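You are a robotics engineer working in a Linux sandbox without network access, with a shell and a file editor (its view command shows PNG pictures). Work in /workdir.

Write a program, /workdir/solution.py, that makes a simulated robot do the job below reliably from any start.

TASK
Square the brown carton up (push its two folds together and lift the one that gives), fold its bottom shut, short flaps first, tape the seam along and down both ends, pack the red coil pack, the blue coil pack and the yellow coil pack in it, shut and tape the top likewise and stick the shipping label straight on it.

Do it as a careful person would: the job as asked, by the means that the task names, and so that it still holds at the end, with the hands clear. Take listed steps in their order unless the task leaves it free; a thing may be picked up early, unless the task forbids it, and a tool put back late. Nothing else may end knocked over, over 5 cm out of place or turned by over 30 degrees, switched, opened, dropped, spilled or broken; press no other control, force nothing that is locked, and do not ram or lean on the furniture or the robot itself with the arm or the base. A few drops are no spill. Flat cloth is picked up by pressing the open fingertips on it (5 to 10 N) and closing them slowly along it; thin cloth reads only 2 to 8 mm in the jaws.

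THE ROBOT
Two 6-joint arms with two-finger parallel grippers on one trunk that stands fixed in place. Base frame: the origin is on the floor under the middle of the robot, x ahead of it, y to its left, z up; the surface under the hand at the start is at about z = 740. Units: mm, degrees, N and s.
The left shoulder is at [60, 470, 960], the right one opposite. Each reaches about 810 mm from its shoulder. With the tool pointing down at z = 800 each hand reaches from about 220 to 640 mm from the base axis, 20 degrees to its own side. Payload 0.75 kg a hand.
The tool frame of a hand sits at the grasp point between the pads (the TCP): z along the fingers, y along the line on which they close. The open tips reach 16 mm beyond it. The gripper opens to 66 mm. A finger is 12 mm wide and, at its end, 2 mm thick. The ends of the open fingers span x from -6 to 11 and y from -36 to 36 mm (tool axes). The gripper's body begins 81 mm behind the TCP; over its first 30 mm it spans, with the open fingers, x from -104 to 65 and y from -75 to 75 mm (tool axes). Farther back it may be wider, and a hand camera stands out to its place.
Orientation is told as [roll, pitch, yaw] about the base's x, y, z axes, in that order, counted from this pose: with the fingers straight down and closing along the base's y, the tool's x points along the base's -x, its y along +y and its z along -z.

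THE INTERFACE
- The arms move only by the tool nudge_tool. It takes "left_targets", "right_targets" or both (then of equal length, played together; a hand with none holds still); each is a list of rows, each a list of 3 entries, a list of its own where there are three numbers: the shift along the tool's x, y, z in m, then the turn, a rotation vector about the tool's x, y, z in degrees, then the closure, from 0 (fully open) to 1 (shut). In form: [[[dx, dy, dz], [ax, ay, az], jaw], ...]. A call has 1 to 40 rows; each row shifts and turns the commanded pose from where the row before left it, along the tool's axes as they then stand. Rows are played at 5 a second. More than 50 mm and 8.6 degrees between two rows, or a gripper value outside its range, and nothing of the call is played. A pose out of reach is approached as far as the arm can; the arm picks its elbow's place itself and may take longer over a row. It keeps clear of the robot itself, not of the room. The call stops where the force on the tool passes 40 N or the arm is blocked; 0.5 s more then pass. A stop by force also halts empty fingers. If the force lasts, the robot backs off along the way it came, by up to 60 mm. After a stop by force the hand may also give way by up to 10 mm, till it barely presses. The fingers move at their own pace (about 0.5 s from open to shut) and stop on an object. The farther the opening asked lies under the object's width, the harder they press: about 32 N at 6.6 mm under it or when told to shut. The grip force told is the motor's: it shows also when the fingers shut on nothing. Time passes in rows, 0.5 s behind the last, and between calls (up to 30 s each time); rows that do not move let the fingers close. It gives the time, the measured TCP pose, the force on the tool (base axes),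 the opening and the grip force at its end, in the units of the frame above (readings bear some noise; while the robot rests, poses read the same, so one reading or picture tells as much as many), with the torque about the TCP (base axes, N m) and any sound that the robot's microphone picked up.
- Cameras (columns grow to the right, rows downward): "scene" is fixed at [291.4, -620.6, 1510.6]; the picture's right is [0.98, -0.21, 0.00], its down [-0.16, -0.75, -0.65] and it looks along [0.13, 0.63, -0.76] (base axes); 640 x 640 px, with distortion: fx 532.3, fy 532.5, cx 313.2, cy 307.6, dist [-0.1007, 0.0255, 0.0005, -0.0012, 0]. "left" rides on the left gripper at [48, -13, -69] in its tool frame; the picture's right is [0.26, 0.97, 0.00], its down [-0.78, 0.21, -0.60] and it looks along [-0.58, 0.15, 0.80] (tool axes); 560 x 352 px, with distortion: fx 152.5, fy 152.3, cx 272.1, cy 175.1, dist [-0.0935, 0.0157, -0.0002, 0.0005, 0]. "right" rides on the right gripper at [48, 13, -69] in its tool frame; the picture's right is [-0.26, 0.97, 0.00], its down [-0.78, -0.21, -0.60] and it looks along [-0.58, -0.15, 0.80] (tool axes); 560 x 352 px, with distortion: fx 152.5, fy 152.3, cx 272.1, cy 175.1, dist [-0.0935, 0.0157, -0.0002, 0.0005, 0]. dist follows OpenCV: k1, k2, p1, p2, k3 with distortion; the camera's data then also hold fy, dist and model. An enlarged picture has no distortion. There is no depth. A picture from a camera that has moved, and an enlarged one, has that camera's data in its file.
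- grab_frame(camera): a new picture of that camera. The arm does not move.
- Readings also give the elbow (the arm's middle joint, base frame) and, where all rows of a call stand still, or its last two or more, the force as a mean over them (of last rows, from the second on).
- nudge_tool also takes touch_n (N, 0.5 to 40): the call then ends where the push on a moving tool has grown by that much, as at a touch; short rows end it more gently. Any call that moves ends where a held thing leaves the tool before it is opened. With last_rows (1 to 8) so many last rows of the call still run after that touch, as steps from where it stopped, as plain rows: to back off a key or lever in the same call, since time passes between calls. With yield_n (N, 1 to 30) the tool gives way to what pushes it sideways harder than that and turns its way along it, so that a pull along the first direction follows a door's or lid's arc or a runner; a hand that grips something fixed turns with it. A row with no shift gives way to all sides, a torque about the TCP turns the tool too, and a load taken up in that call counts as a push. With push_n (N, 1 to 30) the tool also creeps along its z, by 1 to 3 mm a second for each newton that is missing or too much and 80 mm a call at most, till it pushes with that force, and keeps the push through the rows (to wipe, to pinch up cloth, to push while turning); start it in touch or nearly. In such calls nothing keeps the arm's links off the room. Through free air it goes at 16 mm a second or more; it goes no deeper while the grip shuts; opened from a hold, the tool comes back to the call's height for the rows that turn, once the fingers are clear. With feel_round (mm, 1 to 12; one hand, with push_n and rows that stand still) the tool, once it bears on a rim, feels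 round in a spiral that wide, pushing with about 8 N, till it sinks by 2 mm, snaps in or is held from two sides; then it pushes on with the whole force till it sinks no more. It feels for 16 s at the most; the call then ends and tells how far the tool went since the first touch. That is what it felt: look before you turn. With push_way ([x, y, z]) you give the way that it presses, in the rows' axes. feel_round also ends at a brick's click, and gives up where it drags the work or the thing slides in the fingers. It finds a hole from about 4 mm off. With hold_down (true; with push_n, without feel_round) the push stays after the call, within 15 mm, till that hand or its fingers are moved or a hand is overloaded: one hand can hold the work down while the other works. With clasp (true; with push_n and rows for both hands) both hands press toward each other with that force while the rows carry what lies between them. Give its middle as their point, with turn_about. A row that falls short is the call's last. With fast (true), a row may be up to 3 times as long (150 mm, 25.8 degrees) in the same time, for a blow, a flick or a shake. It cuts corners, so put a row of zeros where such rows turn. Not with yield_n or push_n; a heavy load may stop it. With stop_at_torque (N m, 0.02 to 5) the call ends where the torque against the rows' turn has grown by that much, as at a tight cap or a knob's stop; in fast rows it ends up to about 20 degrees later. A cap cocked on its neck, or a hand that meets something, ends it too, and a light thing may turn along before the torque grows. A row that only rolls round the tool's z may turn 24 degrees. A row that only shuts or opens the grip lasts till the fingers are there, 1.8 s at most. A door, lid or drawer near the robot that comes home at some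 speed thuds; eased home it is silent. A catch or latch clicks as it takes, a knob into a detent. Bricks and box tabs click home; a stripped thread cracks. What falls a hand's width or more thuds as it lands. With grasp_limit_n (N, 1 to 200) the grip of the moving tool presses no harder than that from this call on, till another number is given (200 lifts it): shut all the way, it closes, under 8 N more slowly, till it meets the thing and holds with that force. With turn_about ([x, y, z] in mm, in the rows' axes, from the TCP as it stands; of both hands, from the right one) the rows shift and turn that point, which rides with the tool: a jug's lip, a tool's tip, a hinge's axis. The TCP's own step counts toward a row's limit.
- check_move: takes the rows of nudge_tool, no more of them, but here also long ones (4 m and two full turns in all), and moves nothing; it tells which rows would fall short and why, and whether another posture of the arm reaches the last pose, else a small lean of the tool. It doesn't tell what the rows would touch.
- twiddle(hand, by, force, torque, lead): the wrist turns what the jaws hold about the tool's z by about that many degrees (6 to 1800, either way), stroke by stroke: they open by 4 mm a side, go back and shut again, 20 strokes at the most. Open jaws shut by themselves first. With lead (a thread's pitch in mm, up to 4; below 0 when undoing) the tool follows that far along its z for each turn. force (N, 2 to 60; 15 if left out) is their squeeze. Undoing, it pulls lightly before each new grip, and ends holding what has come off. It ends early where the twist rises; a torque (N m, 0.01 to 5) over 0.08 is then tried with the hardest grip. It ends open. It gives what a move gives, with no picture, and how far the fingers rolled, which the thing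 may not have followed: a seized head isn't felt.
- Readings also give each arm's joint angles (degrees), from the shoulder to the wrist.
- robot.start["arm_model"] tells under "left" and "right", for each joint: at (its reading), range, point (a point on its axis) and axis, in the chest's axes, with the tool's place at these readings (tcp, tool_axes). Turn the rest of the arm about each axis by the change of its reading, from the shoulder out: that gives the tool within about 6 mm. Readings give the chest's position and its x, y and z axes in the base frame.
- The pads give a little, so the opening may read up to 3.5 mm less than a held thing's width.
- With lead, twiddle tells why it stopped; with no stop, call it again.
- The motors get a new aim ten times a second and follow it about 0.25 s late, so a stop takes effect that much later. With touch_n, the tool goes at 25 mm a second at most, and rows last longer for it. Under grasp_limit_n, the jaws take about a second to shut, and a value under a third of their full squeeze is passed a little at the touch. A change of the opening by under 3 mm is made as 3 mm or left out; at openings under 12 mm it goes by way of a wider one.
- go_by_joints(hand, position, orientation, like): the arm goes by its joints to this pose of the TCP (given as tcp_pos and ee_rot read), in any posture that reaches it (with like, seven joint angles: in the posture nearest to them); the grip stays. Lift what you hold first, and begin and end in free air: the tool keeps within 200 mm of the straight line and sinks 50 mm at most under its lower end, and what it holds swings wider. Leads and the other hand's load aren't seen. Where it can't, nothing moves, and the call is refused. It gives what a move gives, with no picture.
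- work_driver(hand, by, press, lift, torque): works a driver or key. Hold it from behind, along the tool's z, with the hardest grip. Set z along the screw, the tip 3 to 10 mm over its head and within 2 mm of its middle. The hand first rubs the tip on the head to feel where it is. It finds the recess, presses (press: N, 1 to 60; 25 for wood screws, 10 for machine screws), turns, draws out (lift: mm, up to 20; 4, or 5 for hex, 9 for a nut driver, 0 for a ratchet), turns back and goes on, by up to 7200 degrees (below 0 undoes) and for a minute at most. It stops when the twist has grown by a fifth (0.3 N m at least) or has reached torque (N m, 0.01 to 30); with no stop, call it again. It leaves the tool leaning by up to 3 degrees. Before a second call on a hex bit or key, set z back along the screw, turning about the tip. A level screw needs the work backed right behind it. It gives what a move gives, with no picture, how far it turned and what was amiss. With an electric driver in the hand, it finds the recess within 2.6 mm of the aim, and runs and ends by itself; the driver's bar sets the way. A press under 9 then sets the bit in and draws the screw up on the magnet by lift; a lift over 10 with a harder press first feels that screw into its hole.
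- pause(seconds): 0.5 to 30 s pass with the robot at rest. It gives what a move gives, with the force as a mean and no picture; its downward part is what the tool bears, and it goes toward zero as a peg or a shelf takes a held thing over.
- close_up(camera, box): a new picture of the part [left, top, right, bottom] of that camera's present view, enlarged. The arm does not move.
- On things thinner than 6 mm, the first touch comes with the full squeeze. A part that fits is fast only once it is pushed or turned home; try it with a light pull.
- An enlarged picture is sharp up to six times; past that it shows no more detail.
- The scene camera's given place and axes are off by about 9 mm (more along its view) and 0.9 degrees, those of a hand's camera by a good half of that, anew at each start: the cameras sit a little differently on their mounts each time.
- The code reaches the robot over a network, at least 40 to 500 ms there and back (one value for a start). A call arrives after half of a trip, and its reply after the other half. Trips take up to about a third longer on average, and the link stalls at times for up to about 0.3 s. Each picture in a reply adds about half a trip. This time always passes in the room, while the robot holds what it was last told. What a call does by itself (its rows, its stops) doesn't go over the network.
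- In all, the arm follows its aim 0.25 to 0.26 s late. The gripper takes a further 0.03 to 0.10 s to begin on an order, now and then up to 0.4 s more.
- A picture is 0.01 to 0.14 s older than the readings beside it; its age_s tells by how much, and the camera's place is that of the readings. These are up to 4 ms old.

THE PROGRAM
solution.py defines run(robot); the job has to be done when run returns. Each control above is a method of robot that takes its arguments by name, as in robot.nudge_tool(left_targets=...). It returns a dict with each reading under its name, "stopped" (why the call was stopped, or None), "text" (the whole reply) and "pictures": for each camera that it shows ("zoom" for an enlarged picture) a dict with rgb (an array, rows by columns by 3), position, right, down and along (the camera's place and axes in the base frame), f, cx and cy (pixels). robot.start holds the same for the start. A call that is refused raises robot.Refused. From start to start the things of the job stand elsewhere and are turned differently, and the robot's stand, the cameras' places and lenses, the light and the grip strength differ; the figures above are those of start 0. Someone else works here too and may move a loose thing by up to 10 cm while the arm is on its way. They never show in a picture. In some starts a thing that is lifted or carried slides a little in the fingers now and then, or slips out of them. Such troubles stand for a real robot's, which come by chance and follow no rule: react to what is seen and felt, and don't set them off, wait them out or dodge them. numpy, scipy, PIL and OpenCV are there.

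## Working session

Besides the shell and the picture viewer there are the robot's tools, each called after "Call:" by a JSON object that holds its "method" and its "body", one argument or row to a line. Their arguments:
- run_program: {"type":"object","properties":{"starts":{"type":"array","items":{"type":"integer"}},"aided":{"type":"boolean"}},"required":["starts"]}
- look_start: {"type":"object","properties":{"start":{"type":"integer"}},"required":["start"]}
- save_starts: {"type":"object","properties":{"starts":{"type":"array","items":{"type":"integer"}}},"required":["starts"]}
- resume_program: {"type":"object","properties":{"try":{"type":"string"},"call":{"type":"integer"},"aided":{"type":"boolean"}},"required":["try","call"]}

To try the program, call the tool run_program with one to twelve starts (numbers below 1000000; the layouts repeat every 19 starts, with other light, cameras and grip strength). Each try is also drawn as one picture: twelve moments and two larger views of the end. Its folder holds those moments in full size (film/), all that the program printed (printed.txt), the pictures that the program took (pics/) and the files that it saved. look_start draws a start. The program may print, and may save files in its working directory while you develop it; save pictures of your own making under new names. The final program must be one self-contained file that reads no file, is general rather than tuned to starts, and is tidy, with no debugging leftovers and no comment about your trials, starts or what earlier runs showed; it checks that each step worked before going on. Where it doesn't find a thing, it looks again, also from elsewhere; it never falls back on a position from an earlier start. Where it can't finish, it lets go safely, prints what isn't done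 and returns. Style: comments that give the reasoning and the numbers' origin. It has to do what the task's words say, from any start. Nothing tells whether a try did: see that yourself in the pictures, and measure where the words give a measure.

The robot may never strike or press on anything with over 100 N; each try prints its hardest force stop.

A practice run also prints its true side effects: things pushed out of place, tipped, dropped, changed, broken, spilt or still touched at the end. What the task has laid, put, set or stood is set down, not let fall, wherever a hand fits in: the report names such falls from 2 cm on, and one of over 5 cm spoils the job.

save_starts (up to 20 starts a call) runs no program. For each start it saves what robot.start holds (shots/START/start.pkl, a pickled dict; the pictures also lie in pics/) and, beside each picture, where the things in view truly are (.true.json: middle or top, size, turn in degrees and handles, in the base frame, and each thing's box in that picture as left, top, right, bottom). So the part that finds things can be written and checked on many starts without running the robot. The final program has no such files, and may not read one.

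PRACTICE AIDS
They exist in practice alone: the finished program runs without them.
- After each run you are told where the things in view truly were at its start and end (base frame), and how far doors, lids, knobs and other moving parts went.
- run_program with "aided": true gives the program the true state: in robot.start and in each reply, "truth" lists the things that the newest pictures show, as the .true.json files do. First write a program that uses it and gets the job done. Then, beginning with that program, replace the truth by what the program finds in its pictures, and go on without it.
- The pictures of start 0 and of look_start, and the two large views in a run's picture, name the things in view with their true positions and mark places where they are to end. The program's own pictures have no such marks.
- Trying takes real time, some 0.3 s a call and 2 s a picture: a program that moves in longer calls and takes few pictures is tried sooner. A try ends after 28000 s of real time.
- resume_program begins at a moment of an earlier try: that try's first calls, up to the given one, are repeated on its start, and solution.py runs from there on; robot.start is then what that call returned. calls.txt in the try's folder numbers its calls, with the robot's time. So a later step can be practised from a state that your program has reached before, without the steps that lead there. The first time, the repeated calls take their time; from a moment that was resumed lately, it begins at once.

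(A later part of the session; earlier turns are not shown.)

```bash
cd /workdir && sed -n 262,437p parts/80_job.py
```

```text
        if self.carton.lying:
            stand = best_stand(landings(self.room, self.carton, BOTTOM_UP, Carton(0, 0, 0, lying=False), sleeve_runs), self.carton)
            self.tumble(BOTTOM_UP, replace(stand, wall=self.carton.wall))

    # ------------------------------------------------------------------------ shutting an end

    def true_up(self, stand, wall):
        """Clasp the standing carton, shear it to the angle `wall`, and carry or drag it to the stand."""
        body, carton, stand = self.body, self.carton, replace(stand, wall=wall)
        self.approach(both(sleeve_clasp, (carton, 22, 50), (carton,), (stand,), (stand, 22, 50)))
        body.move(both(sleeve_clasp, (carton, 14)), step=12)
        body.move(both(sleeve_clasp, (carton,)), step=8)
        body.press_together(carton.yaw, 11, 1.1)
        body.move(both(sleeve_clasp, (carton,)), settle=4)
        body.move(both(sleeve_clasp, (carton, 0, 8), (stand, 0, 8), (stand, 0, -3)), step=6, turn=2, settle=3)
        body.relax()
        body.move(both(sleeve_clasp, (stand, 12), (stand, 22, 50)), step=8)
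        self.measure(replace(stand, wall=90))

    def set_for_folding(self):
        """Have the carton stand where there is room to fold it. While both ends are open it shears, and more
        than 2.5 degrees out of square the short flaps would catch on the long ones."""
        wall, shears = 90, self.carton.other_flaps != SHUT
        if not shears and room_for(self.room, sleeve_runs(self.carton)[-1:], HERE)[0] < -5:
            return self.bring(FACING, folding_runs, enough=4)
        for slack in (4, 6, 8, 10, 12):
            stand, skew = replace(self.carton, wall=90), (self.carton.wall - 90) * shears
            if min(room_for(self.room, folding_runs(stand), HERE), room_for_carton(self.room, stand, HERE))[0] < 8 - slack:
                stand = best_stand(stands(self.room, stand, FACING, sleeve_runs), stand, 0.4 / slack)
            elif abs(skew) < 2.5:
                return self.carton
            # The walls spring back a little, so what one squeeze lacked is added to the next.
            wall -= skew * (0.25 if wall == 90 else 0.8)
            self.true_up(stand, wall)
        raise Trouble('the carton does not stay square')

    def crease(self):
        """Bend both short flaps in as far as they go, and hold them there. They spring back to about 72 degrees."""
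        body, carton = self.body, self.set_for_folding()
        self.approach(folding_runs(carton)[0])
        body.move(both(short_flap, (carton, 0, 8)), step=15)
        for start, end, force in ((0, 50, 2), (50, 95, 2.5), (95, 120, 4)):
            for hand, arm in body.arms.items():
                arm.push = ((-SIDE[hand] * carton.along * cos(end) - Z * sin(end)) * force, FINGERTIP)
            body.move(both(short_flap, *((carton, angle) for angle in np.linspace(start, end, 4))), step=8, settle=1)
        body.pause(8)
        body.relax()
        body.move(both(short_flap, *((carton, angle, 8) for angle in np.linspace(120, 36, 5))), step=12)
        body.move({hand: [shifted(arm.goal, Z * 50 + SIDE[hand] * carton.along * 60)] for hand, arm in body.arms.items()})
        if min(self.measure(replace(carton, flaps=(72, 72, 0, 0))).flaps[:2]) < 50:
            raise Trouble('a short flap is not creased')

    def pinch_flap(self, hand, angle):
        body = self.body
        body.go(hand, long_flap(hand, self.carton, angle, 0, 50), step=12)
        if body.grip(hand, 0) < 1.2:
            raise Trouble('the fingers missed a long flap')

    def bend_flap(self, hand, start, end, force):
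        arm = self.body.arms[hand]
        arm.push = (-Z * force, FINGERTIP)
        angles = np.linspace(start, end, int(abs(end - start)) // 7 + 2)
        self.body.go(hand, *(long_flap(hand, self.carton, angle) for angle in angles), step=6, turn=3)
        if arm.width < 1.2 or np.linalg.norm(arm.offset) > 22:
            raise Trouble('a long flap does not follow the fingers')

    def fold(self):
        """Fold the long flaps over the short ones. Those stand up far enough to jam them, so the right
        hand holds them down until the far flap has them covered."""
        body, carton = self.body, self.set_for_folding()
        near, far = np.clip(carton.flaps[2:], 0, 50)
        _, wedging, pinching = folding_runs(carton)
        if far < 20:
            self.approach({**wedging, 'left': pinching['left']})
            body.go('right', wedge(carton, 12, 50), step=15)
            body.grip('right', OPEN)
            body.right.push = (-Z * 2, FINGERTIP)
            body.go('right', wedge(carton, -18), step=4, settle=2)
        else:
            self.approach({'left': [long_flap('left', carton, far, 60, 50), *pinching['left']]})
        self.pinch_flap('left', far)
        self.bend_flap('left', far, 60, 3)
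        if far < 20:
            body.right.push = NO_FORCE
            body.go('right', wedge(carton, -18, 40), wedge(carton, 100, 40), step=15)
        self.bend_flap('left', 60, CREASED, 3)
        body.approach('right', [long_flap('right', carton, near, 60, 50), *pinching['right']])
        self.pinch_flap('right', near)
        self.bend_flap('right', near, 52, 3)
        self.bend_flap('left', CREASED, 48, 1)    # out of the way of the right hand's lower finger
        self.bend_flap('right', 52, CREASED, 4)
        body.pause(6)
        body.relax()
        for state in ((50, 0, 0), (46, 0, 25), (46, 60, 25)):
            body.move(both(long_flap, (carton, *state)), step=10, settle=1)
        if min(self.measure(replace(carton, flaps=LOOSE)).flaps[2:]) < 20:
            raise Trouble('a long flap is not creased')

    def slide(self, *stops):
        """Slide the standing carton through the stops between the hands. They are slippery, so it follows
        only along its length or turning on the spot."""
        body, way = self.body, [self.carton]
        for stop in stops:
            begin, end = ((carton.x, carton.y, carton.yaw) for carton in (way[-1], stop))
            way += [stop.moved(*place) for place in np.linspace(begin, end, int(abs(end[2] - begin[2])) // 15 + 2)[1:]]
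        self.approach({hand: squeeze_runs(way[0])[hand] + [squeeze(hand, carton) for carton in way] for hand in HANDS})
        body.move(both(squeeze, (way[0], 15)))
        body.move(both(squeeze, (way[0],)), step=8)
        for before, after in itertools.pairwise(way):
            body.press_together((before.yaw + after.yaw) / 2, 6)
            body.move(both(squeeze, (after,)), step=10, turn=4, settle=3 * (before is way[0]))
        body.relax()
        body.move(both(squeeze, (way[-1], 15), (way[-1], 20, 60)))
        self.measure(way[-1])

    def bring(self, yaws, runs_for, cargo=(), avoid=NO_BALLS, enough=10):
        """Slide the carton to where there is room for runs_for(carton), unless it stands there."""
        for slack in (3, 6, 9):
            here = min(room_for(self.room, runs_for(self.carton), HERE, cargo), room_for_carton(self.room, self.carton, HERE, avoid))[0]
            there, stops = (here, ()) if here > enough else best_slide(self.room, self.carton, yaws, runs_for, cargo, avoid)
            if here > there - slack:
                break
            self.slide(*stops)
        return self.carton

    # -------------------------------------------------------------------------------- taping

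    def weigh_gun(self):
        """See how the gun lies in the hand, and have the arm allow for it. Returns its swing and slide."""
        arm = self.body.right
        self.gun_hold = find_held_gun(self.body.look('right')) or self.gun_hold
        if arm.width < 10:
            raise Trouble('the gun is not in the hand')
        held = gun_in_hand(*self.gun_hold)
        arm.load, arm.cargo = (GUN_WEIGHT, held.p + held.R @ GUN_BALANCE), gun_cargo(held)
        return self.gun_hold

    def take_gun(self):
        """Lift the gun and let it swing down in the fingers. It stops at about 53 degrees from the level,
        so tilting the hand adds to the swing."""
        body, gun = self.body, self.grip_gun()
        del self.room.things['gun']
        body.right.holds, body.right.load = 'gun', (GUN_WEIGHT / 2, FINGERTIP)
        body.go('right', *(gun_raised(gun, angle) for angle in (15, 30, 45)), step=12)
        body.right.load = (GUN_WEIGHT, Z * 110)
        tilt = 0
        for _ in range(4):
            body.go('right', gun_raised(gun, 50, 80, tilt), step=15, turn=3, settle=3)
            missing = GUN_SWING - self.weigh_gun()[0]
            if missing < 3:
                break
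            tilt = min(tilt + missing, 45)
        body.go('right', gun_raised(gun, 50, 80))

    def put_gun(self):
        """Stand the gun on its nose and lay it down about that, in its berth."""
        body, gun = self.body, self.berth
        tilt = max(self.weigh_gun()[0] - 55, 0)
        body.approach('right', [gun_raised(gun, 55, 70), gun_raised(gun, 55, 0, tilt), gun_pick(gun)])
        body.go('right', gun_raised(gun, 55, 15, tilt), step=12)
        body.right.load = (GUN_WEIGHT / 2, FINGERTIP)
        body.go('right', *(gun_raised(gun, angle, 0, tilt * angle / 55) for angle in (55, 45, 35, 25, 15, 6)), step=8)
        body.right.unload()
        body.go('right', gun_pick(self.note('gun', gun), 2), step=5, settle=2)
        self.release_gun(gun)

    def tape(self):
        """Run the gun up the right end, along the seam and down the left end, and cut. The left hand holds
        the flaps shut until the tape does, and then the carton."""
        body, carton = self.body, self.carton
        self.approach(taping_runs(carton)[0])
        roller = Roller(body, carton, self.weigh_gun(), self.handle_width)
        body.go('left', flap_holder(carton, 40), step=6)
        for up, force in ((3, 4), (0, 8)):
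            body.left.push = (-Z * force, FINGERTIP)
            body.go('left', flap_holder(carton, up), step=6, settle=2)
```

```bash
cd /workdir && cat parts/60_motion.py; ls runs/123_start6008 | head -30; grep -n '' runs/123_start6008/log.txt | tail -60 | cut -c1-220
```

```text
# ------------------------------------------------------------------------------------ moving

# The joints are springs with friction, so each aim is led by what the joint will lag: its load over its
# stiffness (N m per radian), and its friction (degrees) in the way it last moved. The robot carries
# only 71 % of its own weight by itself, and the shoulder's friction grows with its load.
STIFFNESS = vec(200, 80, 155, 46, 107, 22)
FRICTION = vec(0.13, 0.3, 0.45, 0.2, 0.25, 0.2)
FRICTION_BY_LOAD = vec(0, 0.12, 0, 0, 0, 0)
UNCARRIED = 0.29
ROW_SHIFT, ROW_TURN, ROWS = 48, 8.4, 40        # just under what a row and a call of nudge_tool may hold
CLEAR_FIELD = 10                               # a hand camera sees freely to 20 degrees either side of this angle to the tool's z
NO_FORCE = (np.zeros(3), FINGERTIP)


class Stopped(Trouble):
    """The robot ended a move early."""


class Arm:
    """One arm's aim. Postures are those of a flawless arm, poses true ones; `joints` and `read` are readings.

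    `holds` names what it carries, `load` is that thing's (weight, centre in tool axes) and `cargo` its
    balls. `push` is the (force, point in tool axes) with which the arm is to press on the work.
    """

    def __init__(self, hand, reply):
        self.hand = hand
        self.errors = np.zeros(12)
        self.aim = np.delete(reply[f'{hand}_joint angles'], 2)
        self.lead = np.zeros(6)
        self.opening = OPEN
        self.push, self.pushing = NO_FORCE, np.zeros(3)
        self.command = None
        self.unload()
        self.take(reply)

    def unload(self):
        self.holds, self.load, self.cargo = None, (0, FINGERTIP), np.zeros((0, 4))

    def take(self, reply):
        R = Rotation.from_euler('xyz', reply[f'{self.hand}_ee_rot'], degrees=True).as_matrix() @ FINGERS_DOWN
        self.read = Pose(vec(*reply[f'{self.hand}_tcp_pos']), R)
        self.width, self.force = reply[f'{self.hand}_gripper_width'], np.linalg.norm(reply[f'{self.hand}_ft_force'])
        self.joints = nearest_posture(self.hand, *self.read[:2], np.delete(reply[f'{self.hand}_joint angles'], 2))

    @property
    def goal(self):
        return Pose(*forward(self.hand, self.aim)[:2], self.opening)

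    @property
    def pose(self):
        return true_pose(self.hand, self.joints, self.errors)

    @property
    def tip(self):
        pose = self.pose
        return pose.p + pose.R @ FINGERTIP

    @property
    def offset(self):
        """How far the fingertips are from their goal: what they touch is not quite where it was thought."""
        goal = self.goal
        return self.tip - goal.p - goal.R @ FINGERTIP

    def aim_where_it_is(self):
        self.aim, self.lead = nearest_posture(self.hand, *self.pose[:2], self.joints), np.zeros(6)
        self.push, self.pushing = NO_FORCE, np.zeros(3)

    def balls(self, opening=None):
        return np.vstack([hand_balls(self.hand, self.width if opening is None else opening), self.cargo])

    def aim_at(self, posture):
        """Take a new aim; returns the pose to tell the robot so that the arm gets there."""
        self.lead = np.clip(self.lead + (posture - self.aim) / 0.25, -1, 1)
        self.aim = posture
        chain = forward(self.hand, posture)
        own = own_weight_torques(self.hand, chain)
        extra = (joint_torques(self.hand, chain, chain.p + chain.R @ self.load[1], Z * self.load[0])
                 + joint_torques(self.hand, chain, chain.p + chain.R @ self.push[1], self.pushing))
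        lag = self.lead * (FRICTION + FRICTION_BY_LOAD * np.abs(own + extra)) + np.degrees((UNCARRIED * own + extra) / STIFFNESS)
        # A lead past a joint's end would make the robot break the move off.
        told = np.clip(joints_for(self.hand, posture, self.errors) + lag, JOINT_RANGE[0] + 0.5, JOINT_RANGE[1] - 0.5)
        return Pose(*forward(self.hand, told)[:2], self.opening)


class Body:
    """The robot: its two arms, its cameras and its ears."""

    def __init__(self, robot):
        self.robot = robot
        pictures = robot.start['pictures']
        self.arms = {hand: Arm(hand, robot.start) for hand in HANDS}
        self.left, self.right = self.arms.values()
        self.errors = np.zeros(len(ERROR_SPREAD))
        self.casts = {camera: colour_cast(picture['rgb']) for camera, picture in pictures.items()}
        self.mounts = {}
        for hand, arm in self.arms.items():
            camera = camera_pose(pictures[hand])
            self.mounts[hand] = Pose(arm.read.R.T @ (camera.p - arm.read.p), arm.read.R.T @ camera.R)
        self.room = Room(pictures['scene']['position'])
        self.heard = []
        self.rows_a_call = ROWS

    def adopt(self, errors):
        self.errors = errors
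        for hand, arm in self.arms.items():
            arm.errors = errors[ARM_ERRORS[hand]]
            arm.aim_where_it_is()

    def view(self, camera, picture):
        mount, joints = camera_pose(picture), None
        if camera in HANDS:
            pose, mount = mount, self.mounts[camera]
            R = pose.R @ mount.R.T
            joints = nearest_posture(camera, pose.p - R @ mount.p, R, self.arms[camera].joints)
        return View(camera, picture, mount, joints, self.casts[camera]).place(self.errors)

    def look(self, camera):
        return self.view(camera, self.robot.grab_frame(camera=camera)['pictures'][camera])

    def call(self, control, moving=(), **arguments):
        try:
            reply = getattr(self.robot, control)(**arguments)
        except self.robot.Refused as refusal:
            reply = {'stopped': f'refused: {refusal}'}
        else:
            for arm in self.arms.values():
                arm.take(reply)
            self.heard += [sound.strip() for line in reply['text'].splitlines() if line.startswith('heard:')
                           for sound in line[6:].split(',')]
        if reply['stopped'] or 'out of reach' in reply['text']:
            for arm in moving:
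                # The robot now holds the arm where it is, so its command is known but for the joints' friction.
                arm.aim_where_it_is()
                arm.command = arm.aim_at(arm.aim)
            raise Stopped(reply['stopped'] or 'a pose was out of reach')

    def pause(self, seconds):
        self.call('pause', seconds=seconds)

    def swing(self, arm, posture):
        """Go by the joints. This alone passes a straight wrist, and it makes the commanded pose known."""
        told = arm.aim_at(posture)
        self.call('go_by_joints', [arm], hand=arm.hand, position=told.p.tolist(),
                  orientation=Rotation.from_matrix(told.R @ FINGERS_DOWN).as_euler('xyz', degrees=True).tolist(),
                  like=np.insert(joints_for(arm.hand, posture, arm.errors), 2, 0).tolist())
        arm.command = told

    def play(self, tracks):
        """Take the arms through equally long lists of (posture, opening), a row or more for each."""
        for arm in tracks:
            if arm.command is None:
                self.swing(arm, arm.aim)
        rows = {arm: [] for arm in tracks}
        count = len(next(iter(tracks.values())))
        for i, entries in enumerate(zip(*tracks.values())):
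            told = {}
            for arm, (posture, arm.opening) in zip(tracks, entries):
                # A change of push is spread over the first five rows.
                arm.pushing = arm.pushing + (arm.push[0] - arm.pushing) / max(min(count, 5) - i, 1)
                told[arm] = arm.aim_at(posture)
            parts = max(rows_between(arm.command, pose, ROW_SHIFT, ROW_TURN) for arm, pose in told.items())
            for arm, pose in told.items():
                steps = [between(arm.command, pose, t) for t in np.linspace(0, 1, parts + 1)]
                rows[arm] += [[(a.R.T @ (b.p - a.p) / 1000).tolist(), turn_of(a.R.T @ b.R).tolist(), 1 - arm.opening / OPEN]
                              for a, b in zip(steps, steps[1:])]
                arm.command = pose
        for first in range(0, len(rows[arm]), self.rows_a_call):
            self.call('nudge_tool', tracks, **{f'{arm.hand}_targets': rows[arm][first:first + self.rows_a_call] for arm in tracks})

    def move(self, paths, step=25, turn=5.5, settle=0):
        """Straight moves of one or both hands through lists of poses, by `step` mm and `turn` degrees a row."""
        arms = [self.arms[hand] for hand in paths]
        tracks = {arm: [(arm.aim, arm.opening)] for arm in arms}
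        previous = [arm.goal for arm in arms]
        for poses in zip(*paths.values()):
            parts = max(rows_between(a, b, step, turn) for a, b in zip(previous, poses))
            for track, arm, a, b in zip(tracks.values(), arms, previous, poses):
                opening = track[-1][1] if b.opening is None else float(b.opening)
                for t in np.linspace(0, 1, parts + 1)[1:]:
                    posture = nearest_posture(arm.hand, *between(a, b, t)[:2], track[-1][0])
                    beyond = np.abs(np.clip(posture, *JOINT_RANGE + arm.errors[:6]) - posture).max()
                    if np.abs(posture - track[-1][0]).max() > 70 or posture[2] < ELBOW_OFFSET + 8 or beyond > 1:
                        raise Trouble(f'the {arm.hand} arm cannot follow its path')
                    track.append((posture, opening))
            previous = poses
        self.play({arm: track[1:] + track[-1:] * settle for arm, track in tracks.items()})

    def go(self, hand, *poses, **pace):
        self.move({hand: poses}, **pace)

    def shift(self, hand, by, **pace):
        self.go(hand, shifted(self.arms[hand].goal, by), **pace)

    def grip(self, hand, opening):
        """Open or shut the fingers; with their delay they need four rows. Returns the width they reach."""
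        self.go(hand, self.arms[hand].goal._replace(opening=opening), settle=3)
        return self.arms[hand].width

    def feel_down(self, poses):
        """Lower hands through their poses, 2 mm at a time, till something stops them. Returns how far from the poses that was."""
        found = {}
        for up in range(3, -12, -2):
            heights = {hand: self.arms[hand].tip[2] for hand in poses if hand not in found}
            self.move({hand: [shifted(poses[hand], Z * up)] for hand in heights}, settle=1)
            for hand, height in heights.items():
                arm = self.arms[hand]
                if height - arm.tip[2] < 0.7 and arm.offset[2] > 1.8:
                    found[hand] = Z * (up + arm.offset[2])
            if len(found) == len(poses):
                return found
        raise Trouble('the fingers do not find the table')

    def press_together(self, yaw, force, lift=0):
        """Have the hands press toward each other along a carton at this yaw, and upward, from their next move on."""
        for hand, arm in self.arms.items():
            arm.push = (-SIDE[hand] * heading(yaw) * force + Z * lift, FINGERTIP)

    def relax(self):
        """Have both hands stop pressing with their next move."""
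        self.left.push = self.right.push = NO_FORCE

    def distance_for(self, hand, but=()):
        """Distance from the room and from the other arm, as a function of points."""
        other = self.arms[OTHER[hand]]
        centres, radii = arm_balls(other.hand, other.aim, other.balls())

        def distance(points):
            apart = np.sqrt(np.maximum((points ** 2).sum(-1)[..., None] - 2 * points @ centres.T + (centres ** 2).sum(1), 0))
            return np.minimum(self.room.distance(points, but), (apart - radii).min(-1))
        return distance

    def travel(self, hand, posture, opening=None):
        """A free move, round whatever is in the way; what is carried tilts by some 25 degrees at most.
        The fingers take their opening on the way."""
        arm = self.arms[hand]
        opening = arm.opening if opening is None else float(opening)
        route = find_route(hand, arm.aim, posture, arm.balls(max(opening, arm.width)), self.distance_for(hand),
                           0.45 if arm.holds else 2)
        track = []
        for a, b in zip(route, route[1:]):
            postures = np.linspace(a, b, int(np.abs((b - a) * vec(1.3, 1.3, 1.3, 1, 1, 1)).sum() / 11) + 2)
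            if a[4] * b[4] < 0:
                enter, leave = np.clip((np.sign(a[4]) * vec(20, -20) - a[4]) / (b[4] - a[4]), 0, 1)
                track += [(q, opening) for q in np.linspace(a, a + (b - a) * enter, int(len(postures) * enter) + 2)]
                self.play({arm: track})
                self.swing(arm, a + (b - a) * leave)
                track, postures = [], np.linspace(arm.aim, b, int(len(postures) * (1 - leave)) + 2)
            track += [(q, opening) for q in postures[1:]]
        self.play({arm: track + track[-1:]})

    def back_off(self, hand):
        """Let go of a flap or a handle, and draw the hand out of the work. What it carries is lifted straight up."""
        arm = self.arms[hand]
        for again in range(3):
            points, radii = arm_balls(hand, arm.aim, arm.balls())
            if (self.distance_for(hand)(points) - radii).min() > CLEARANCE:
                break
            if not arm.holds and not again:
                self.grip(hand, min(arm.width + 24, OPEN))
                self.shift(hand, Z * 10 - arm.goal.R[:, 2] * 45, step=10)
            self.shift(hand, Z * (45 if again else 70), step=15)
        arm.command = None

    def approach(self, hand, poses):
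        """Travel to the first of the poses, in the posture that suits all of them."""
        arm = self.arms[hand]
        postures, room = room_along(hand, *stacked(poses), arm.errors[:6])
        best = np.argmax(np.minimum(room, 15) + np.minimum(room, 8) - np.abs(postures[:, 0] - arm.aim).sum(1) / 60)
        if room[best] < -20:
            raise Trouble(f'the {hand} arm does not reach the work')
        self.travel(hand, postures[best, 0], poses[0].opening)

    def viewpoints(self, hand, target, distance, slants):
        """Postures, clear of everything, from which the hand's camera sees the target past the fingers;
        `slants` are degrees from straight down. Also the cameras' bearings."""
        grid = vec(*itertools.product(range(0, 360, 20), slants, range(0, 360, 30)))
        R = about(2, grid[:, 0]) @ about(1, grid[:, 1]) @ about(2, grid[:, 2]) @ FINGERS_DOWN
        camera = target - R[..., 2] * distance
        R = R @ about(1, CLEAR_FIELD)
        postures = inverse(hand, camera - R @ self.mounts[hand].p, R).reshape(-1, 6)
        bearings = np.tile(grid[:, 0], 2)
        usable = (room_in_joints(postures) > 8) & (np.abs(postures[:, 4]) > 25)
        postures, bearings = postures[usable], bearings[usable]
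        points, radii = arm_balls(hand, postures, self.arms[hand].balls(OPEN))
        clear = (self.distance_for(hand)(points) - radii).min(1) > CLEARANCE + 5
        return postures[clear], bearings[clear]

    def look_at(self, hand, shape, distance, slants, side=None, past=Boxes()):
        """A picture of the shape from a handy viewpoint that shows most of it `past` another, if may be from the bearing `side`."""
        points = shape.samples(60)
        for slants in (slants, range(0, 70, 11)):
            postures, bearings = self.viewpoints(hand, points.mean(0), distance, slants)
            if len(postures):
                break
        else:
            raise Trouble(f'the {hand} camera has no place to look from')
        tool = forward(hand, postures)
        rays = unit(points - (tool.p + tool.R @ self.mounts[hand].p)[:, None])
        seen = rays @ tool.R
        shown = np.abs(np.degrees(np.arctan2(-seen[..., 0], seen[..., 2])) - CLEAR_FIELD) < 20
        shown &= past.miss(np.tile(points, (len(rays), 1)), rays.reshape(-1, 3)).reshape(shown.shape) > 30
        effort = np.abs(postures - self.arms[hand].aim).sum(1) / 10 - 100 * shown.mean(1)
        if side is not None:
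            effort += np.abs(wrapped(bearings - side))
        self.travel(hand, postures[effort.argmin()])
        return self.look(hand)


def rows_between(a, b, step, turn):
    return max(1, math.ceil(max(np.linalg.norm(b.p - a.p) / step, np.linalg.norm(turn_of(a.R.T @ b.R)) / turn) - 1e-6))


def stacked(poses):
    return np.array([pose.p for pose in poses]), np.array([pose.R for pose in poses])


calls.txt
film
film.png
log.txt
m072.pkl
m102.pkl
m124.pkl
m140.pkl
m158.pkl
m191.pkl
m211.pkl
m296.pkl
m320.pkl
m342.pkl
m362.pkl
m415.pkl
m440.pkl
m478.pkl
m495.pkl
m512.pkl
m529.pkl
pics
printed.txt
solution.py
state_s1.pkl
state_s10.pkl
state_s2.pkl
state_s3.pkl
state_s4.pkl
state_s5.pkl
15:## checkpoint s6 call 191 t None
16:[211] seen (356.2,-178.8) -35.4 w91 f[85 85 46 45] 0.92 d [-2. -3.] 
17:~ tapi 356,-179,-35 12
18:[214] find red tape gun 130 (322,-558,-55) 
19:[222] find red tape gun 60 (319,-559,-55) 
20:[277] heard [' snap']
21:[278] tape [70.  3.] [ 4. -0. -5.] -146,-43:![  4  -2 -11] -128,-43F3:r -128,-29F4:r -128,-10F4:![-9 -1  0] -128,-10F6:r![-11   0  -2] -101,16:r -96,16:r -50,16:r![ 9 -2  1] 25,16:rrrrr 70,16:rr 82,16:r 96,16:r 128,-6
22:[288] find red tape gun 130 (323,-558,-56) 
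23:[296] seen (357.3,-178.5) -35.1 w90 f[90 90 89 90] 0.84 d [1. 0.] 
24:## checkpoint s7 call 300 t None
25:[320] seen (330.5,-138.4) -90.4 w90 f[90 90 90 92] 0.99 d [3. 0.] 
26:~ <lam 330,-138,-90 19
27:[342] seen (334.2,-141.5) -90.5 w89 f[90 90 90 90] 0.99 d [ 4. -1.] 
28:## checkpoint s8 call 342 t None
29:[362] seen (395.5,-131.1) -90.8 w90 f[2 0 3 1] 1.00 d [ 5. -1.] 
30:## checkpoint s9 call 362 t None
31:[367] find red coil pack 130 (314,321,4) 
32:~ pack  10
33:[374] find red coil pack 8 (310,322,4) 
34:[378] hold red [30.  5. 26.]
35:[380] hold red [30.  5. 25.]
36:[390] find red coil pack 130 (279,36,1) 
37:[395] find red coil pack 8 (284,36,1) 
38:[399] hold red [35.  7. 26.]
39:[405] hold red [35.  7. 27.]
40:[415] seen (395.8,-131.6) -90.7 w90 f[2 0 2 1] 0.97 d [ 0. -0.] 
41:## checkpoint s10 call 415 t None
42:[418] find blue coil pack 130 (312,237,3) 
43:~ pack  10
44:[423] find blue coil pack 8 (313,234,1) 
45:[427] hold blue [33.  7. 26.]
46:[429] hold blue [33.  7. 26.]
47:[430] !! ['stopped in row 7 (left hand): the held thing left the tool; the commanded pose is now the measured one']
48:[430] TROUBLE pack the blue pack: stopped in row 7 (left hand): the held thing left the tool; the commanded pose is now the measured one ['pack2311', 'park_pack2295', 'approach1156', 'travel1134', 'play1053', 'call102
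49:[430] recover
50:[440] seen (395.6,-131.5) -90.6 w90 f[2 0 3 2] 0.94 d [-0.  0.] 
51:[445] find blue coil pack 130 None 
52:[448] find blue coil pack 200 None 
53:[451] find blue coil pack 200 None 
54:[454] find blue coil pack 200 None 
55:[454] find label coil pack 8 (328,205,-1) 
56:~ pack  7
57:[459] find blue coil pack 8 None 
58:[461] force [30.  2.] ['attempt2429', 'pack2310']
59:[464] hold blue None
60:[467] TROUBLE pack the blue pack: a pack has not gone down ['pack2311', 'park_pack2296', 'set_pack_down2285']
61:[467] recover
62:[478] seen (395.9,-131.9) -90.7 w90 f[1 1 2 2] 1.00 d [ 0. -0.] 
63:[481] hold blue None
64:[484] recover
65:[495] seen (395.7,-132.1) -90.6 w90 f[1 1 2 2] 0.98 d [-0. -0.] 
66:[498] hold blue None
67:[501] recover
68:[512] seen (395.7,-132.0) -90.6 w90 f[1 1 2 1] 0.98 d [0. 0.] 
69:[515] hold blue None
70:GAVE UP pack the blue pack
71:[518] recover
72:[529] seen (395.5,-131.9) -90.6 w91 f[2 1 2 2] 0.98 d [-0.  0.] 
73:[532] hold blue None
74:[536] hold blue None
```

```bash
cd /workdir && cat tmp/pc.py; ls runs/123_start6008/pics | tail -70 | tr '\n' ' '; sed -n '428,470p' runs/123_start6008/calls.txt | cut -c1-150; grep -n 'PACK\b\|UNMARKED\|ON_END' parts/30_shapes.py parts/40_seeing.py
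```

```text
"""pc.py RUNDIR call[:box].. : pictures by call number (nearest earlier)"""
import sys,subprocess,os
sys.path.insert(0,'/workdir/tmp')
calls=[l.split() for l in open(f'/workdir/runs/{sys.argv[1]}/calls.txt') if l[0].isdigit()]
frames=[int(c[0]) for c in calls if c[-1]=='grab_frame']
pics=sorted(f for f in os.listdir(f'/workdir/runs/{sys.argv[1]}/pics') if f.endswith('.png') and not f.startswith('000'))
args=[]
for a in sys.argv[2:]:
    n,*b=a.split(':'); i=max(i for i,f in enumerate(frames) if f<=int(n)); args.append(':'.join([pics[i][:-4],*b])); print(frames[i],pics[i])
subprocess.run(['python3','/workdir/tmp/pics.py',sys.argv[1],*args])
461_left.json 461_left.png 464_left.json 464_left.png 467_left.json 467_left.png 468_scene.json 468_scene.png 469_left.json 469_left.png 473_left.json 473_left.png 475_left.json 475_left.png 482_right.json 482_right.png 484_right.json 484_right.png 486_left.json 486_left.png 491_left.json 491_left.png 494_left.json 494_left.png 497_left.json 497_left.png 501_left.json 501_left.png 504_left.json 504_left.png 505_scene.json 505_scene.png 506_left.json 506_left.png 511_left.json 511_left.png 521_right.json 521_right.png 523_right.json 523_right.png 525_right.json 525_right.png 528_left.json 528_left.png 539_right.json 539_right.png 541_right.json 541_right.png 543_right.json 543_right.png 546_left.json 546_left.png 556_right.json 556_right.png 558_right.json 558_right.png 561_right.json 561_right.png 564_left.json 564_left.png 574_right.json 574_right.png 576_right.json 576_right.png 578_right.json 578_right.png 581_left.json 581_left.png 585_left.json 585_left.png 428 1132.5 s nudge_tool
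429 1133.6 s grab_frame
430 1136.7 s nudge_tool
431 1138.0 s go_by_joints
432 1143.8 s nudge_tool
433 1144.9 s go_by_joints
434 1146.3 s nudge_tool
435 1148.3 s nudge_tool
436 1148.7 s grab_frame
437 1152.0 s nudge_tool
438 1152.5 s grab_frame
439 1156.1 s nudge_tool
440 1156.5 s grab_frame
441 1160.4 s nudge_tool
442 1164.0 s nudge_tool
443 1165.3 s nudge_tool
444 1168.0 s nudge_tool
445 1168.3 s grab_frame
446 1170.0 s nudge_tool
447 1173.1 s nudge_tool
448 1173.6 s grab_frame
449 1175.2 s nudge_tool
450 1178.4 s nudge_tool
451 1178.8 s grab_frame
452 1180.4 s nudge_tool
453 1186.6 s nudge_tool
454 1187.1 s grab_frame
455 1189.8 s nudge_tool
456 1195.8 s nudge_tool
457 1196.3 s grab_frame
458 1197.0 s grab_frame
459 1197.7 s grab_frame
460 1199.9 s nudge_tool
461 1202.1 s nudge_tool
462 1204.0 s nudge_tool
463 1206.1 s nudge_tool
464 1207.3 s grab_frame
465 1211.4 s nudge_tool
466 1212.9 s nudge_tool
467 1216.2 s nudge_tool
468 1218.3 s nudge_tool
469 1219.5 s go_by_joints
470 1225.2 s nudge_tool
parts/30_shapes.py:132:PACK = Thing(block(0, 0, 22, STICKER_SIZE), block(0, 0, 0, PACK_SIZE), TABLE + 26)
parts/30_shapes.py:134:UNMARKED, ON_END = (Thing(*[block(0, 0, 0, size)] * 2, TABLE + size[2] / 2) for size in ((104, 49, 49), (49, 49, 104)))
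parts/40_seeing.py:209:def pack_masks(view, colour, z=PACK.z + PACK_SIZE[2] / 2):
parts/40_seeing.py:233:    pack = max((search(pack.moved(near.x, near.y, 0), views, scores, 130, turn) for pack, turn in ((UNMARKED, 90), (ON_END, 45))),
parts/40_seeing.py:303:        return PACK.form.placed(*pack_in_hand(*values)[:2]).placed(*view.tool[:2])
```

```bash
cd /workdir && cat parts/40_seeing.py | sed -n '1,400p'
```

```text
# ------------------------------------------------------------------------------------ seeing

# Colours as ranges of ln(red / green) and ln(blue / green), which light and shade leave alone.
# A camera's cast is taken out by bringing the table to TABLE_HUE.
TABLE_HUE = vec(-0.49, -0.12)
HUES = {'table': ((-0.80, -0.27), (-0.30, 0.06)), 'card': ((0.07, 0.38), (-0.62, -0.20)),
        'red': ((0.58, 3.0), (-0.55, 0.35)), 'blue': ((-1.6, -0.12), (0.16, 1.5)),
        'yellow': ((-0.05, 0.30), (-3.0, -0.66)), 'orange': ((0.27, 0.75), (-3.0, -0.56)),
        'grey': ((-0.14, 0.14), (-0.17, 0.14))}
RIM_HUES = {'red': (1, -0.1), 'blue': (-0.7, 0.7), 'yellow': (0.1, -1)}
# Brightness, with the table's as 1. The black robot takes on the hue of what is near it, so the dark is
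# left out. White paper is brighter than the grey tray beside it, but both vary with glare and shade.
DARK, BRIGHT = 0.42, 1.3
PAPER_LEVELS = (2.1, 1.65, BRIGHT, 1.05, 0.85)

# What is wrong with the robot's own figures: twelve errors of each arm (see true_pose), then shift and
# turn of each camera. The spreads follow the robot's description; the wrists carry most of its 2 to 6 degrees.
ARM_ERRORS = {'left': slice(0, 12), 'right': slice(12, 24)}
CAMERA_ERRORS = {'left': slice(24, 30), 'right': slice(30, 36), 'scene': slice(36, 42)}
ERROR_SPREAD = vec(*[0.3, 0.3, 0.3, 3, 3, 3, 4, 4, 4, 0.4, 0.4, 0.4] * 2, *[6, 6, 6, 0.5, 0.5, 0.5] * 2,
                   12, 12, 12, 0.9, 0.9, 0.9)


def hues_of(rgb):
    logs = np.log(cv2.GaussianBlur(rgb.astype(np.float32), (0, 0), 0.8) + 3)
    return logs[..., [0, 2]] - logs[..., 1:2]


def colour_cast(rgb):
    """How far this camera shows the green table from TABLE_HUE."""
    hues = hues_of(rgb)
    green = (hues[..., 0] < -0.25) & (np.abs(hues[..., 1] + 0.14) < 0.24) & (rgb[..., 1] > 45)
    return np.median(hues[green], 0) - TABLE_HUE if green.sum() > 500 else np.zeros(2)


def camera_pose(picture):
    u, _, vt = np.linalg.svd(columns(*(vec(*picture[k]) for k in ('right', 'down', 'along'))))
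    return Pose(vec(*picture['position']), u @ vt)


class View:
    """A picture and the camera that took it. `mount` is the camera's pose on the tool, whose arm's
    joints read `joints`; the scene camera has none and is mounted in the room."""

    def __init__(self, camera, picture, mount, joints, cast):
        self.camera, self.mount, self.joints = camera, mount, joints
        self.rgb = picture['rgb']
        self.hues = hues_of(self.rgb) - cast
        self.lit = np.ones(self.rgb.shape[:2], bool)
        light = cv2.GaussianBlur(self.rgb.max(2), (0, 0), 0.8)
        table = light[self.mask('table')]
        self.light = light / (np.median(table) if len(table) > 500 else 90)
        self.lit = self.light > DARK
        self.lens = vec([picture['f'], 0, picture['cx']], [0, picture.get('fy', picture['f']), picture['cy']], [0, 0, 1])
        self.distortion = vec(*picture.get('dist', [0] * 5))
        self.tool = self.origin = self.axes = None

    def place(self, errors):
        self.tool = Pose(np.zeros(3), np.eye(3))
        if self.joints is not None:
            self.tool = true_pose(self.camera, self.joints, errors[ARM_ERRORS[self.camera]])
        error = errors[CAMERA_ERRORS[self.camera]]
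        self.origin = self.tool.p + self.tool.R @ (self.mount.p + error[:3])
        self.axes = self.tool.R @ turned(error[3:]) @ self.mount.R
        return self

    def mask(self, *colours):
        found = np.zeros_like(self.lit)
        for colour in colours:
            low, high = np.transpose(HUES[colour])
            found |= ((self.hues > low) & (self.hues < high)).all(2)
        return found & self.lit

    def rim(self, colour):
        """A pack's rim is thin and its sticker's glare pales it, so only the direction of its hue counts."""
        return self.lit & (self.hues @ unit(vec(*RIM_HUES[colour])) > np.maximum(0.8 * np.linalg.norm(self.hues, axis=2), 0.14))

    def pale(self):
        return (np.abs(self.hues) < 0.28).all(2)

    def pixels(self, points):
        """Where points show; those behind the camera or far off its axis land outside the picture."""
        local = (points - self.origin) @ self.axes
        xy = local[..., :2] / np.maximum(local[..., 2:], 1e-3)
        r2 = (xy * xy).sum(-1, keepdims=True)
        k1, k2 = self.distortion[:2]
        return np.where(r2 < 9, xy * (1 + r2 * (k1 + r2 * k2)) * self.lens.diagonal()[:2] + self.lens[:2, 2], -9)

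    def read(self, image, points):
        """The values of `image` where the points show, 0 outside the picture."""
        u, v = np.moveaxis(np.rint(self.pixels(points)).astype(int), -1, 0)
        return np.pad(image, 1)[np.clip(v + 1, 0, image.shape[0] + 1), np.clip(u + 1, 0, image.shape[1] + 1)]

    def sights(self, pixels):
        """Lines of sight through pixels, in the camera's axes."""
        xy = cv2.undistortPointsIter(pixels.reshape(-1, 1, 2), self.lens, self.distortion, None, None,
                                     (cv2.TERM_CRITERIA_COUNT, 30, 0)) if pixels.size else pixels
        return unit(np.concatenate([xy.reshape(pixels.shape), np.ones(pixels.shape[:-1] + (1,))], -1))

    def papers(self, z, area, levels=(BRIGHT, 0.85), but=np.False_):
        """A mask for each patch of white paper, print and all, that would have about this area at height z."""
        pale = self.pale() & ~but
        for white in (pale & (self.light > least) for least in levels):
            for contour in cv2.findContours(np.uint8(white), cv2.RETR_CCOMP, cv2.CHAIN_APPROX_NONE)[0]:
                if len(contour) > 30 and cv2.contourArea(contour, oriented=True) < 0:
                    sights = self.sights(contour[:, 0].astype(float)) @ self.axes.T
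                    border = np.float32(sights[:, :2] * (z - self.origin[2]) / np.minimum(sights[:, 2:], -1e-3))
                    hull = cv2.contourArea(cv2.convexHull(border))
                    if 0.3 < hull / area < 1.4 and cv2.contourArea(border) > 0.6 * hull:
                        yield cv2.drawContours(np.zeros(white.shape, np.uint8), [contour], 0, 1, cv2.FILLED) > 0

    def outline(self, inside, outside, near, margin, trusted=None):
        """The border between two masks, within `margin` of the shape `near`, where trusted(origin, rays)."""
        inside = cv2.morphologyEx(inside.astype(np.uint8), cv2.MORPH_OPEN, np.ones((3, 3)))
        contours = cv2.findContours(inside, cv2.RETR_LIST, cv2.CHAIN_APPROX_NONE)[0]
        points = np.concatenate([np.zeros((0, 2), int), *(c[:, 0] for c in contours)])
        smooth = cv2.GaussianBlur(inside.astype(np.float32), (0, 0), 1.8)
        outward = unit(1e-9 - columns(*(g[points[:, 1], points[:, 0]] for g in np.gradient(smooth)[::-1])))
        steps = np.arange(-2.5, 4.01, 0.5)
        probes = np.moveaxis(points[:, None] + outward[:, None] * steps[:, None], -1, 0)[::-1]
        keep = (ndimage.map_coordinates(inside, probes[..., 1], order=0) > 0) \
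            & (ndimage.map_coordinates(outside.astype(np.uint8), probes[..., -1], order=0) > 0)
        points, outward, probes = points[keep].astype(float), outward[keep], probes[:, keep]
        # Summing the inner colour's share across the border places it to a fraction of a pixel.
        colours = columns(*(ndimage.map_coordinates(self.rgb[..., c].astype(float), probes, order=1) for c in range(3)))
        contrast = colours[:, :1] - colours[:, -1:]
        share = np.clip(((colours - colours[:, -1:]) * contrast).sum(2) / ((contrast ** 2).sum(2) + 1), 0, 1)
        points += outward * (steps[0] - 0.25 + 0.5 * share.sum(1, keepdims=True))
        sights = self.sights(np.stack([points, points + outward]))
        rays = sights[0] @ self.axes.T
        close = np.flatnonzero((np.abs(near.miss(self.origin, rays)) < margin) & (trusted(self.origin, rays) if trusted else True))
        pixel = np.linalg.norm(near.centres.mean(0) - self.origin) / self.lens[0, 0]
        return Outline(self, sights[:, close[::len(close) // 250 + 1]], math.hypot(pixel, 2))


# `sights` holds a line through each border point and one a pixel farther out; `noise` is in mm.
Outline = namedtuple('Outline', 'view sights noise')
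Fit = namedtuple('Fit', 'values doubt support')


def misses(shape, outlines, which=0):
    origins = np.concatenate([np.broadcast_to(o.view.origin, o.sights[0].shape) for o in outlines])
    return shape.miss(origins, np.concatenate([o.sights[which] @ o.view.axes.T for o in outlines]))


def fit_outlines(shapes_for, guess, spread, groups, reach):
    """The values for which the shapes' outlines lie on the ones seen.

    shapes_for(values) gives one shape for each group of outlines. Border points count only within a
    band that narrows from `reach` to 3 mm, and only if their outer side faces away from the shape.
    Returns the values, their standard deviations and the number of border points that agree.
    """
    def residuals(values, which=0):
        return np.concatenate([misses(s, g, which) for s, g in zip(shapes_for(values), groups)])

    guess, spread = vec(*guess), vec(*spread)
    noise = np.concatenate([np.full(o.sights.shape[1], o.noise) for group in groups for o in group])
    values = guess.copy()
    for band in np.r_[reach, np.geomspace(reach, 3, 9), 3]:
        r = residuals(values)
        weights = (residuals(values, 1) > r + 0.05) * np.clip(1 - (r / band) ** 2, 0, 1) / np.hypot(noise, band / 2)
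        slopes = columns(*((residuals(values + step) - r) / 0.05 * weights for step in np.eye(len(values)) * 0.05))
        normal = slopes.T @ slopes + np.diag(spread ** -2)
        values = values - np.linalg.solve(normal, slopes.T @ (r * weights) + (values - guess) / spread ** 2)
    residuals(values)
    return Fit(values, np.sqrt(np.linalg.inv(normal).diagonal()), int((weights > 0).sum()))


def search(thing, views, scores, span, turn):
    """Move the thing, by up to `span` mm and `turn` degrees, to where it covers the best of the
    views' score pictures. Returns it and the mean score, summed over the views."""
    points = thing.moved(0, 0, 0).shape().samples(20)
    points = points[::len(points) // 90 + 1]
    size = np.linalg.norm(points[:, :2], axis=1).max()
    step = min(max(span / 8, 4), size / 4)
    while True:
        shifts = np.arange(-span, span + 1, step)
        places = np.array(list(itertools.product(thing.x + shifts, thing.y + shifts, [0])))
        best = []
        for yaw in thing.yaw + np.linspace(-turn, turn, 2 * math.ceil(math.radians(turn) * size / step / 1.5) + 1):
            trial = places[:, None] + points @ about(2, yaw).T
            total = sum(view.read(score, trial).mean(1) for view, score in zip(views, scores))
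            best.append((total.max(), *places[total.argmax(), :2], yaw))
        value, *pose = max(best)
        thing = thing.moved(*pose)
        if step <= 4:
            return thing, value
        span, turn, step = 1.5 * step, min(turn, math.degrees(1.5 * step / size)), max(step / 3, 4)


def carton_masks(view):
    """The carton's pixels, and those against which its outline is to be trusted. So for all things."""
    return view.mask('card', 'orange'), view.mask('table')


def gun_masks(view):
    return view.mask('red'), view.mask('table', 'orange', 'card', 'grey')


def tray_masks(view):
    return view.mask('grey', 'red', 'blue', 'yellow'), view.mask('table')


def label_masks(view, z=LABEL.z):
    paper = np.any([np.zeros_like(view.lit), *view.papers(z, LABEL_LENGTH * LABEL_WIDTH)], 0)
    return paper, ~paper


def pack_masks(view, colour, z=PACK.z + PACK_SIZE[2] / 2):
    """A pack is known by the white sticker on its top and the rim of its own colour round that."""
    rim = view.rim(colour)
    stickers = [patch for patch in view.papers(z, np.prod(STICKER_SIZE[:2]), PAPER_LEVELS, rim)
                if rim[ndimage.binary_dilation(patch, iterations=2) & ~patch].mean() > 0.35]
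    inside = np.any([np.zeros_like(rim), *stickers], 0)
    return inside, view.lit & ~inside & ndimage.binary_dilation(rim & ~inside, iterations=5)


def find(thing, views, masks, span, turn):
    """The thing where the views show it, within `span` mm and `turn` degrees of where it was; else None."""
    masks = [masks(view) for view in views]
    scores = [inside - 1.5 * view.mask('table') for view, (inside, _) in zip(views, masks)]
    thing, score = search(thing, views, scores, span, turn)
    if score < 0.25:
        return None
    outlines = [view.outline(*pair, thing.shape(), 25) for view, pair in zip(views, masks)]
    fit = fit_outlines(lambda values: [thing.moved(*values).shape()], (thing.x, thing.y, thing.yaw), (15, 15, 10), [outlines], 18)
    return thing.moved(*fit.values) if fit.support > 40 and fit.doubt.max() < 2 else None


def find_fallen_pack(near, views, colour):
    """A pack known by its colour alone: lying or on end, whichever covers more of that; else None."""
    scores = [view.mask(colour) - 1.5 * view.mask('table') for view in views]
    pack = max((search(pack.moved(near.x, near.y, 0), views, scores, 130, turn) for pack, turn in ((UNMARKED, 90), (ON_END, 45))),
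               key=lambda found: found[1])[0]
    return find(pack, views, lambda view: (view.mask(colour), view.mask('table', 'grey')), 8, 6)


def find_carton(carton, views, room, span=0):
    """The carton as the views show it, and the share of its outline that this explains. It is sought within
    `span` mm of where it was expected; each hinge is first tried through its range."""
    def carton_for(values):
        return replace(carton.moved(*values[:3]), wall=max(values[3], 2), flaps=tuple(values[4:]) or carton.flaps)

    def misfit(values):
        return np.minimum(np.abs(misses(carton_for(values).shape(), outlines)), 10).sum() + np.abs(values - guess).sum() / 2

    masks = [carton_masks(view) for view in views]
    if span:
        carton = search(carton, views, [inside - 2.0 * outside for inside, outside in masks], span, span / 3)[0]
    outlines = [view.outline(*pair, carton.shape(), 60, room.on_bare_table) for view, pair in zip(views, masks)]
    count = sum(o.sights.shape[1] for o in outlines)
    if count < 60:
        return carton, 0
    flaps = () if carton.lying else carton.flaps
    values = guess = vec(carton.x, carton.y, carton.yaw, carton.wall, *flaps)
    for reach in (25, 10):
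        for i, angles in enumerate([range(2, 125, 6)] + [range(0, 95, 6)] * len(flaps), 3):
            trials = [values] + [np.r_[values[:i], angle, values[i + 1:]] for angle in angles]
            values = min(trials, key=misfit)
        fit = fit_outlines(lambda v: [carton_for(v).shape()], values, [15, 15, 8, 8] + [8] * len(flaps), [outlines], reach)
        values = fit.values
    return carton_for(values), fit.support / count


def is_taped(carton, views):
    """Whether no spot of the seam or of the ends below it shows as bare board. Tape is 0.25 to 0.6 more
    orange than the board beside it; glare or a glancing view can hide that, but not from all sides."""
    spots = [(along, TOP, Z) for along in range(-100, 101, 20)]
    spots += [(side * END, TOP - down, side * carton.along) for side in (-1, 1) for down in (12, 28)]
    for along, up, normal in spots:
        points = np.array([carton.point(along, across, up) for across in (0, -48, 48)])
        tints = [view.read(view.hues[..., 0] - view.hues[..., 1], points) for view in views
                 if unit(view.origin - points[0]) @ normal > 0.4]
        if tints and 0.3 < max(tint[0] for tint in tints) and max(tint[0] - tint[1:].max() for tint in tints) < 0.1:
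            return False
    return True


def find_held_gun(view):
    """The gun's swing in the right hand and how far it has slid along, as that hand's camera shows; None if it shows no gun."""
    def form_for(values):
        return GUN.form.placed(*gun_in_hand(*values)[:2]).placed(*view.tool[:2])

    def overlap(values):
        covered = form_for(values).miss(view.origin, rays) < 0
        return (covered & red[rows, cols]).sum() / (covered | red[rows, cols]).sum()

    # The hub is dull in the shade, so here all counts as red that is redder than board and tape.
    red = view.lit & (view.hues @ vec(1, 0.8) > 0.11)
    rows, cols = np.multiply(np.nonzero(view.lit[::4, ::4]), 4)
    rays = view.sights(np.c_[cols, rows].astype(float)) @ view.axes.T
    swing = max(range(24, 92, 3), key=lambda swing: overlap([swing]))
    guess = max(itertools.product(range(swing - 6, swing + 7, 2), range(-16, 17, 8)), key=overlap)
    if overlap(guess) < 0.5:
        return None
    outline = view.outline(red, view.lit & ~red, form_for(guess), 12)
    return tuple(fit_outlines(lambda values: [form_for(values)], (*guess, 0), (4, 5, 3), [[outline]], 8).values[:2])


def find_held_pack(view, colour, expected):
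    """How the hand holds a pack, in the terms of PACK_HOLD, as its camera shows; None if it shows no such pack."""
    def form_for(values):
        return PACK.form.placed(*pack_in_hand(*values)[:2]).placed(*view.tool[:2])

    rim = view.rim(colour)
    patches = ndimage.label(view.pale() & view.lit & ~rim)[0]
    sticker = patches == 1 + np.bincount(view.read(patches, form_for(expected).samples(10)), minlength=2)[1:].argmax()
    outline = view.outline(sticker, ndimage.binary_dilation(rim, iterations=4) & ~sticker, form_for(expected), 40)
    fits = [fit_outlines(lambda values: [form_for(values)], (*expected + X * slid, 0, 0), (15, 10, 12, 3, 2), [[outline]], 20)
            for slid in (0, -25, -50)]
    # The sticker's long edges fit wherever the pack has slid to, so it counts as unmoved unless an end shows more.
    fit = max(fits, key=lambda fit: fit.support + 12 * (fit is fits[0]))
    return fit.values[:3] if fit.support > 80 else None


def calibrate(views, carton):
    """The robot's errors and the flat carton's place that make all views of it agree."""
    def shapes_for(values):
        for view in views:
            view.place(values[3:])
        return [carton.moved(*values[:3]).shape()]

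    outlines = [v.outline(v.mask('card'), v.mask('table'), carton.shape(), 60) for v in views]
    fit = fit_outlines(shapes_for, [carton.x, carton.y, carton.yaw, *ERROR_SPREAD * 0], [50, 50, 10, *ERROR_SPREAD],
                       [outlines], 45)
    carton = carton.moved(*fit.values[:3])
    agreement = [np.sum(np.abs(misses(carton.shape(), [o])) < 2) for o in outlines]
    return fit.values[3:], carton, agreement
```

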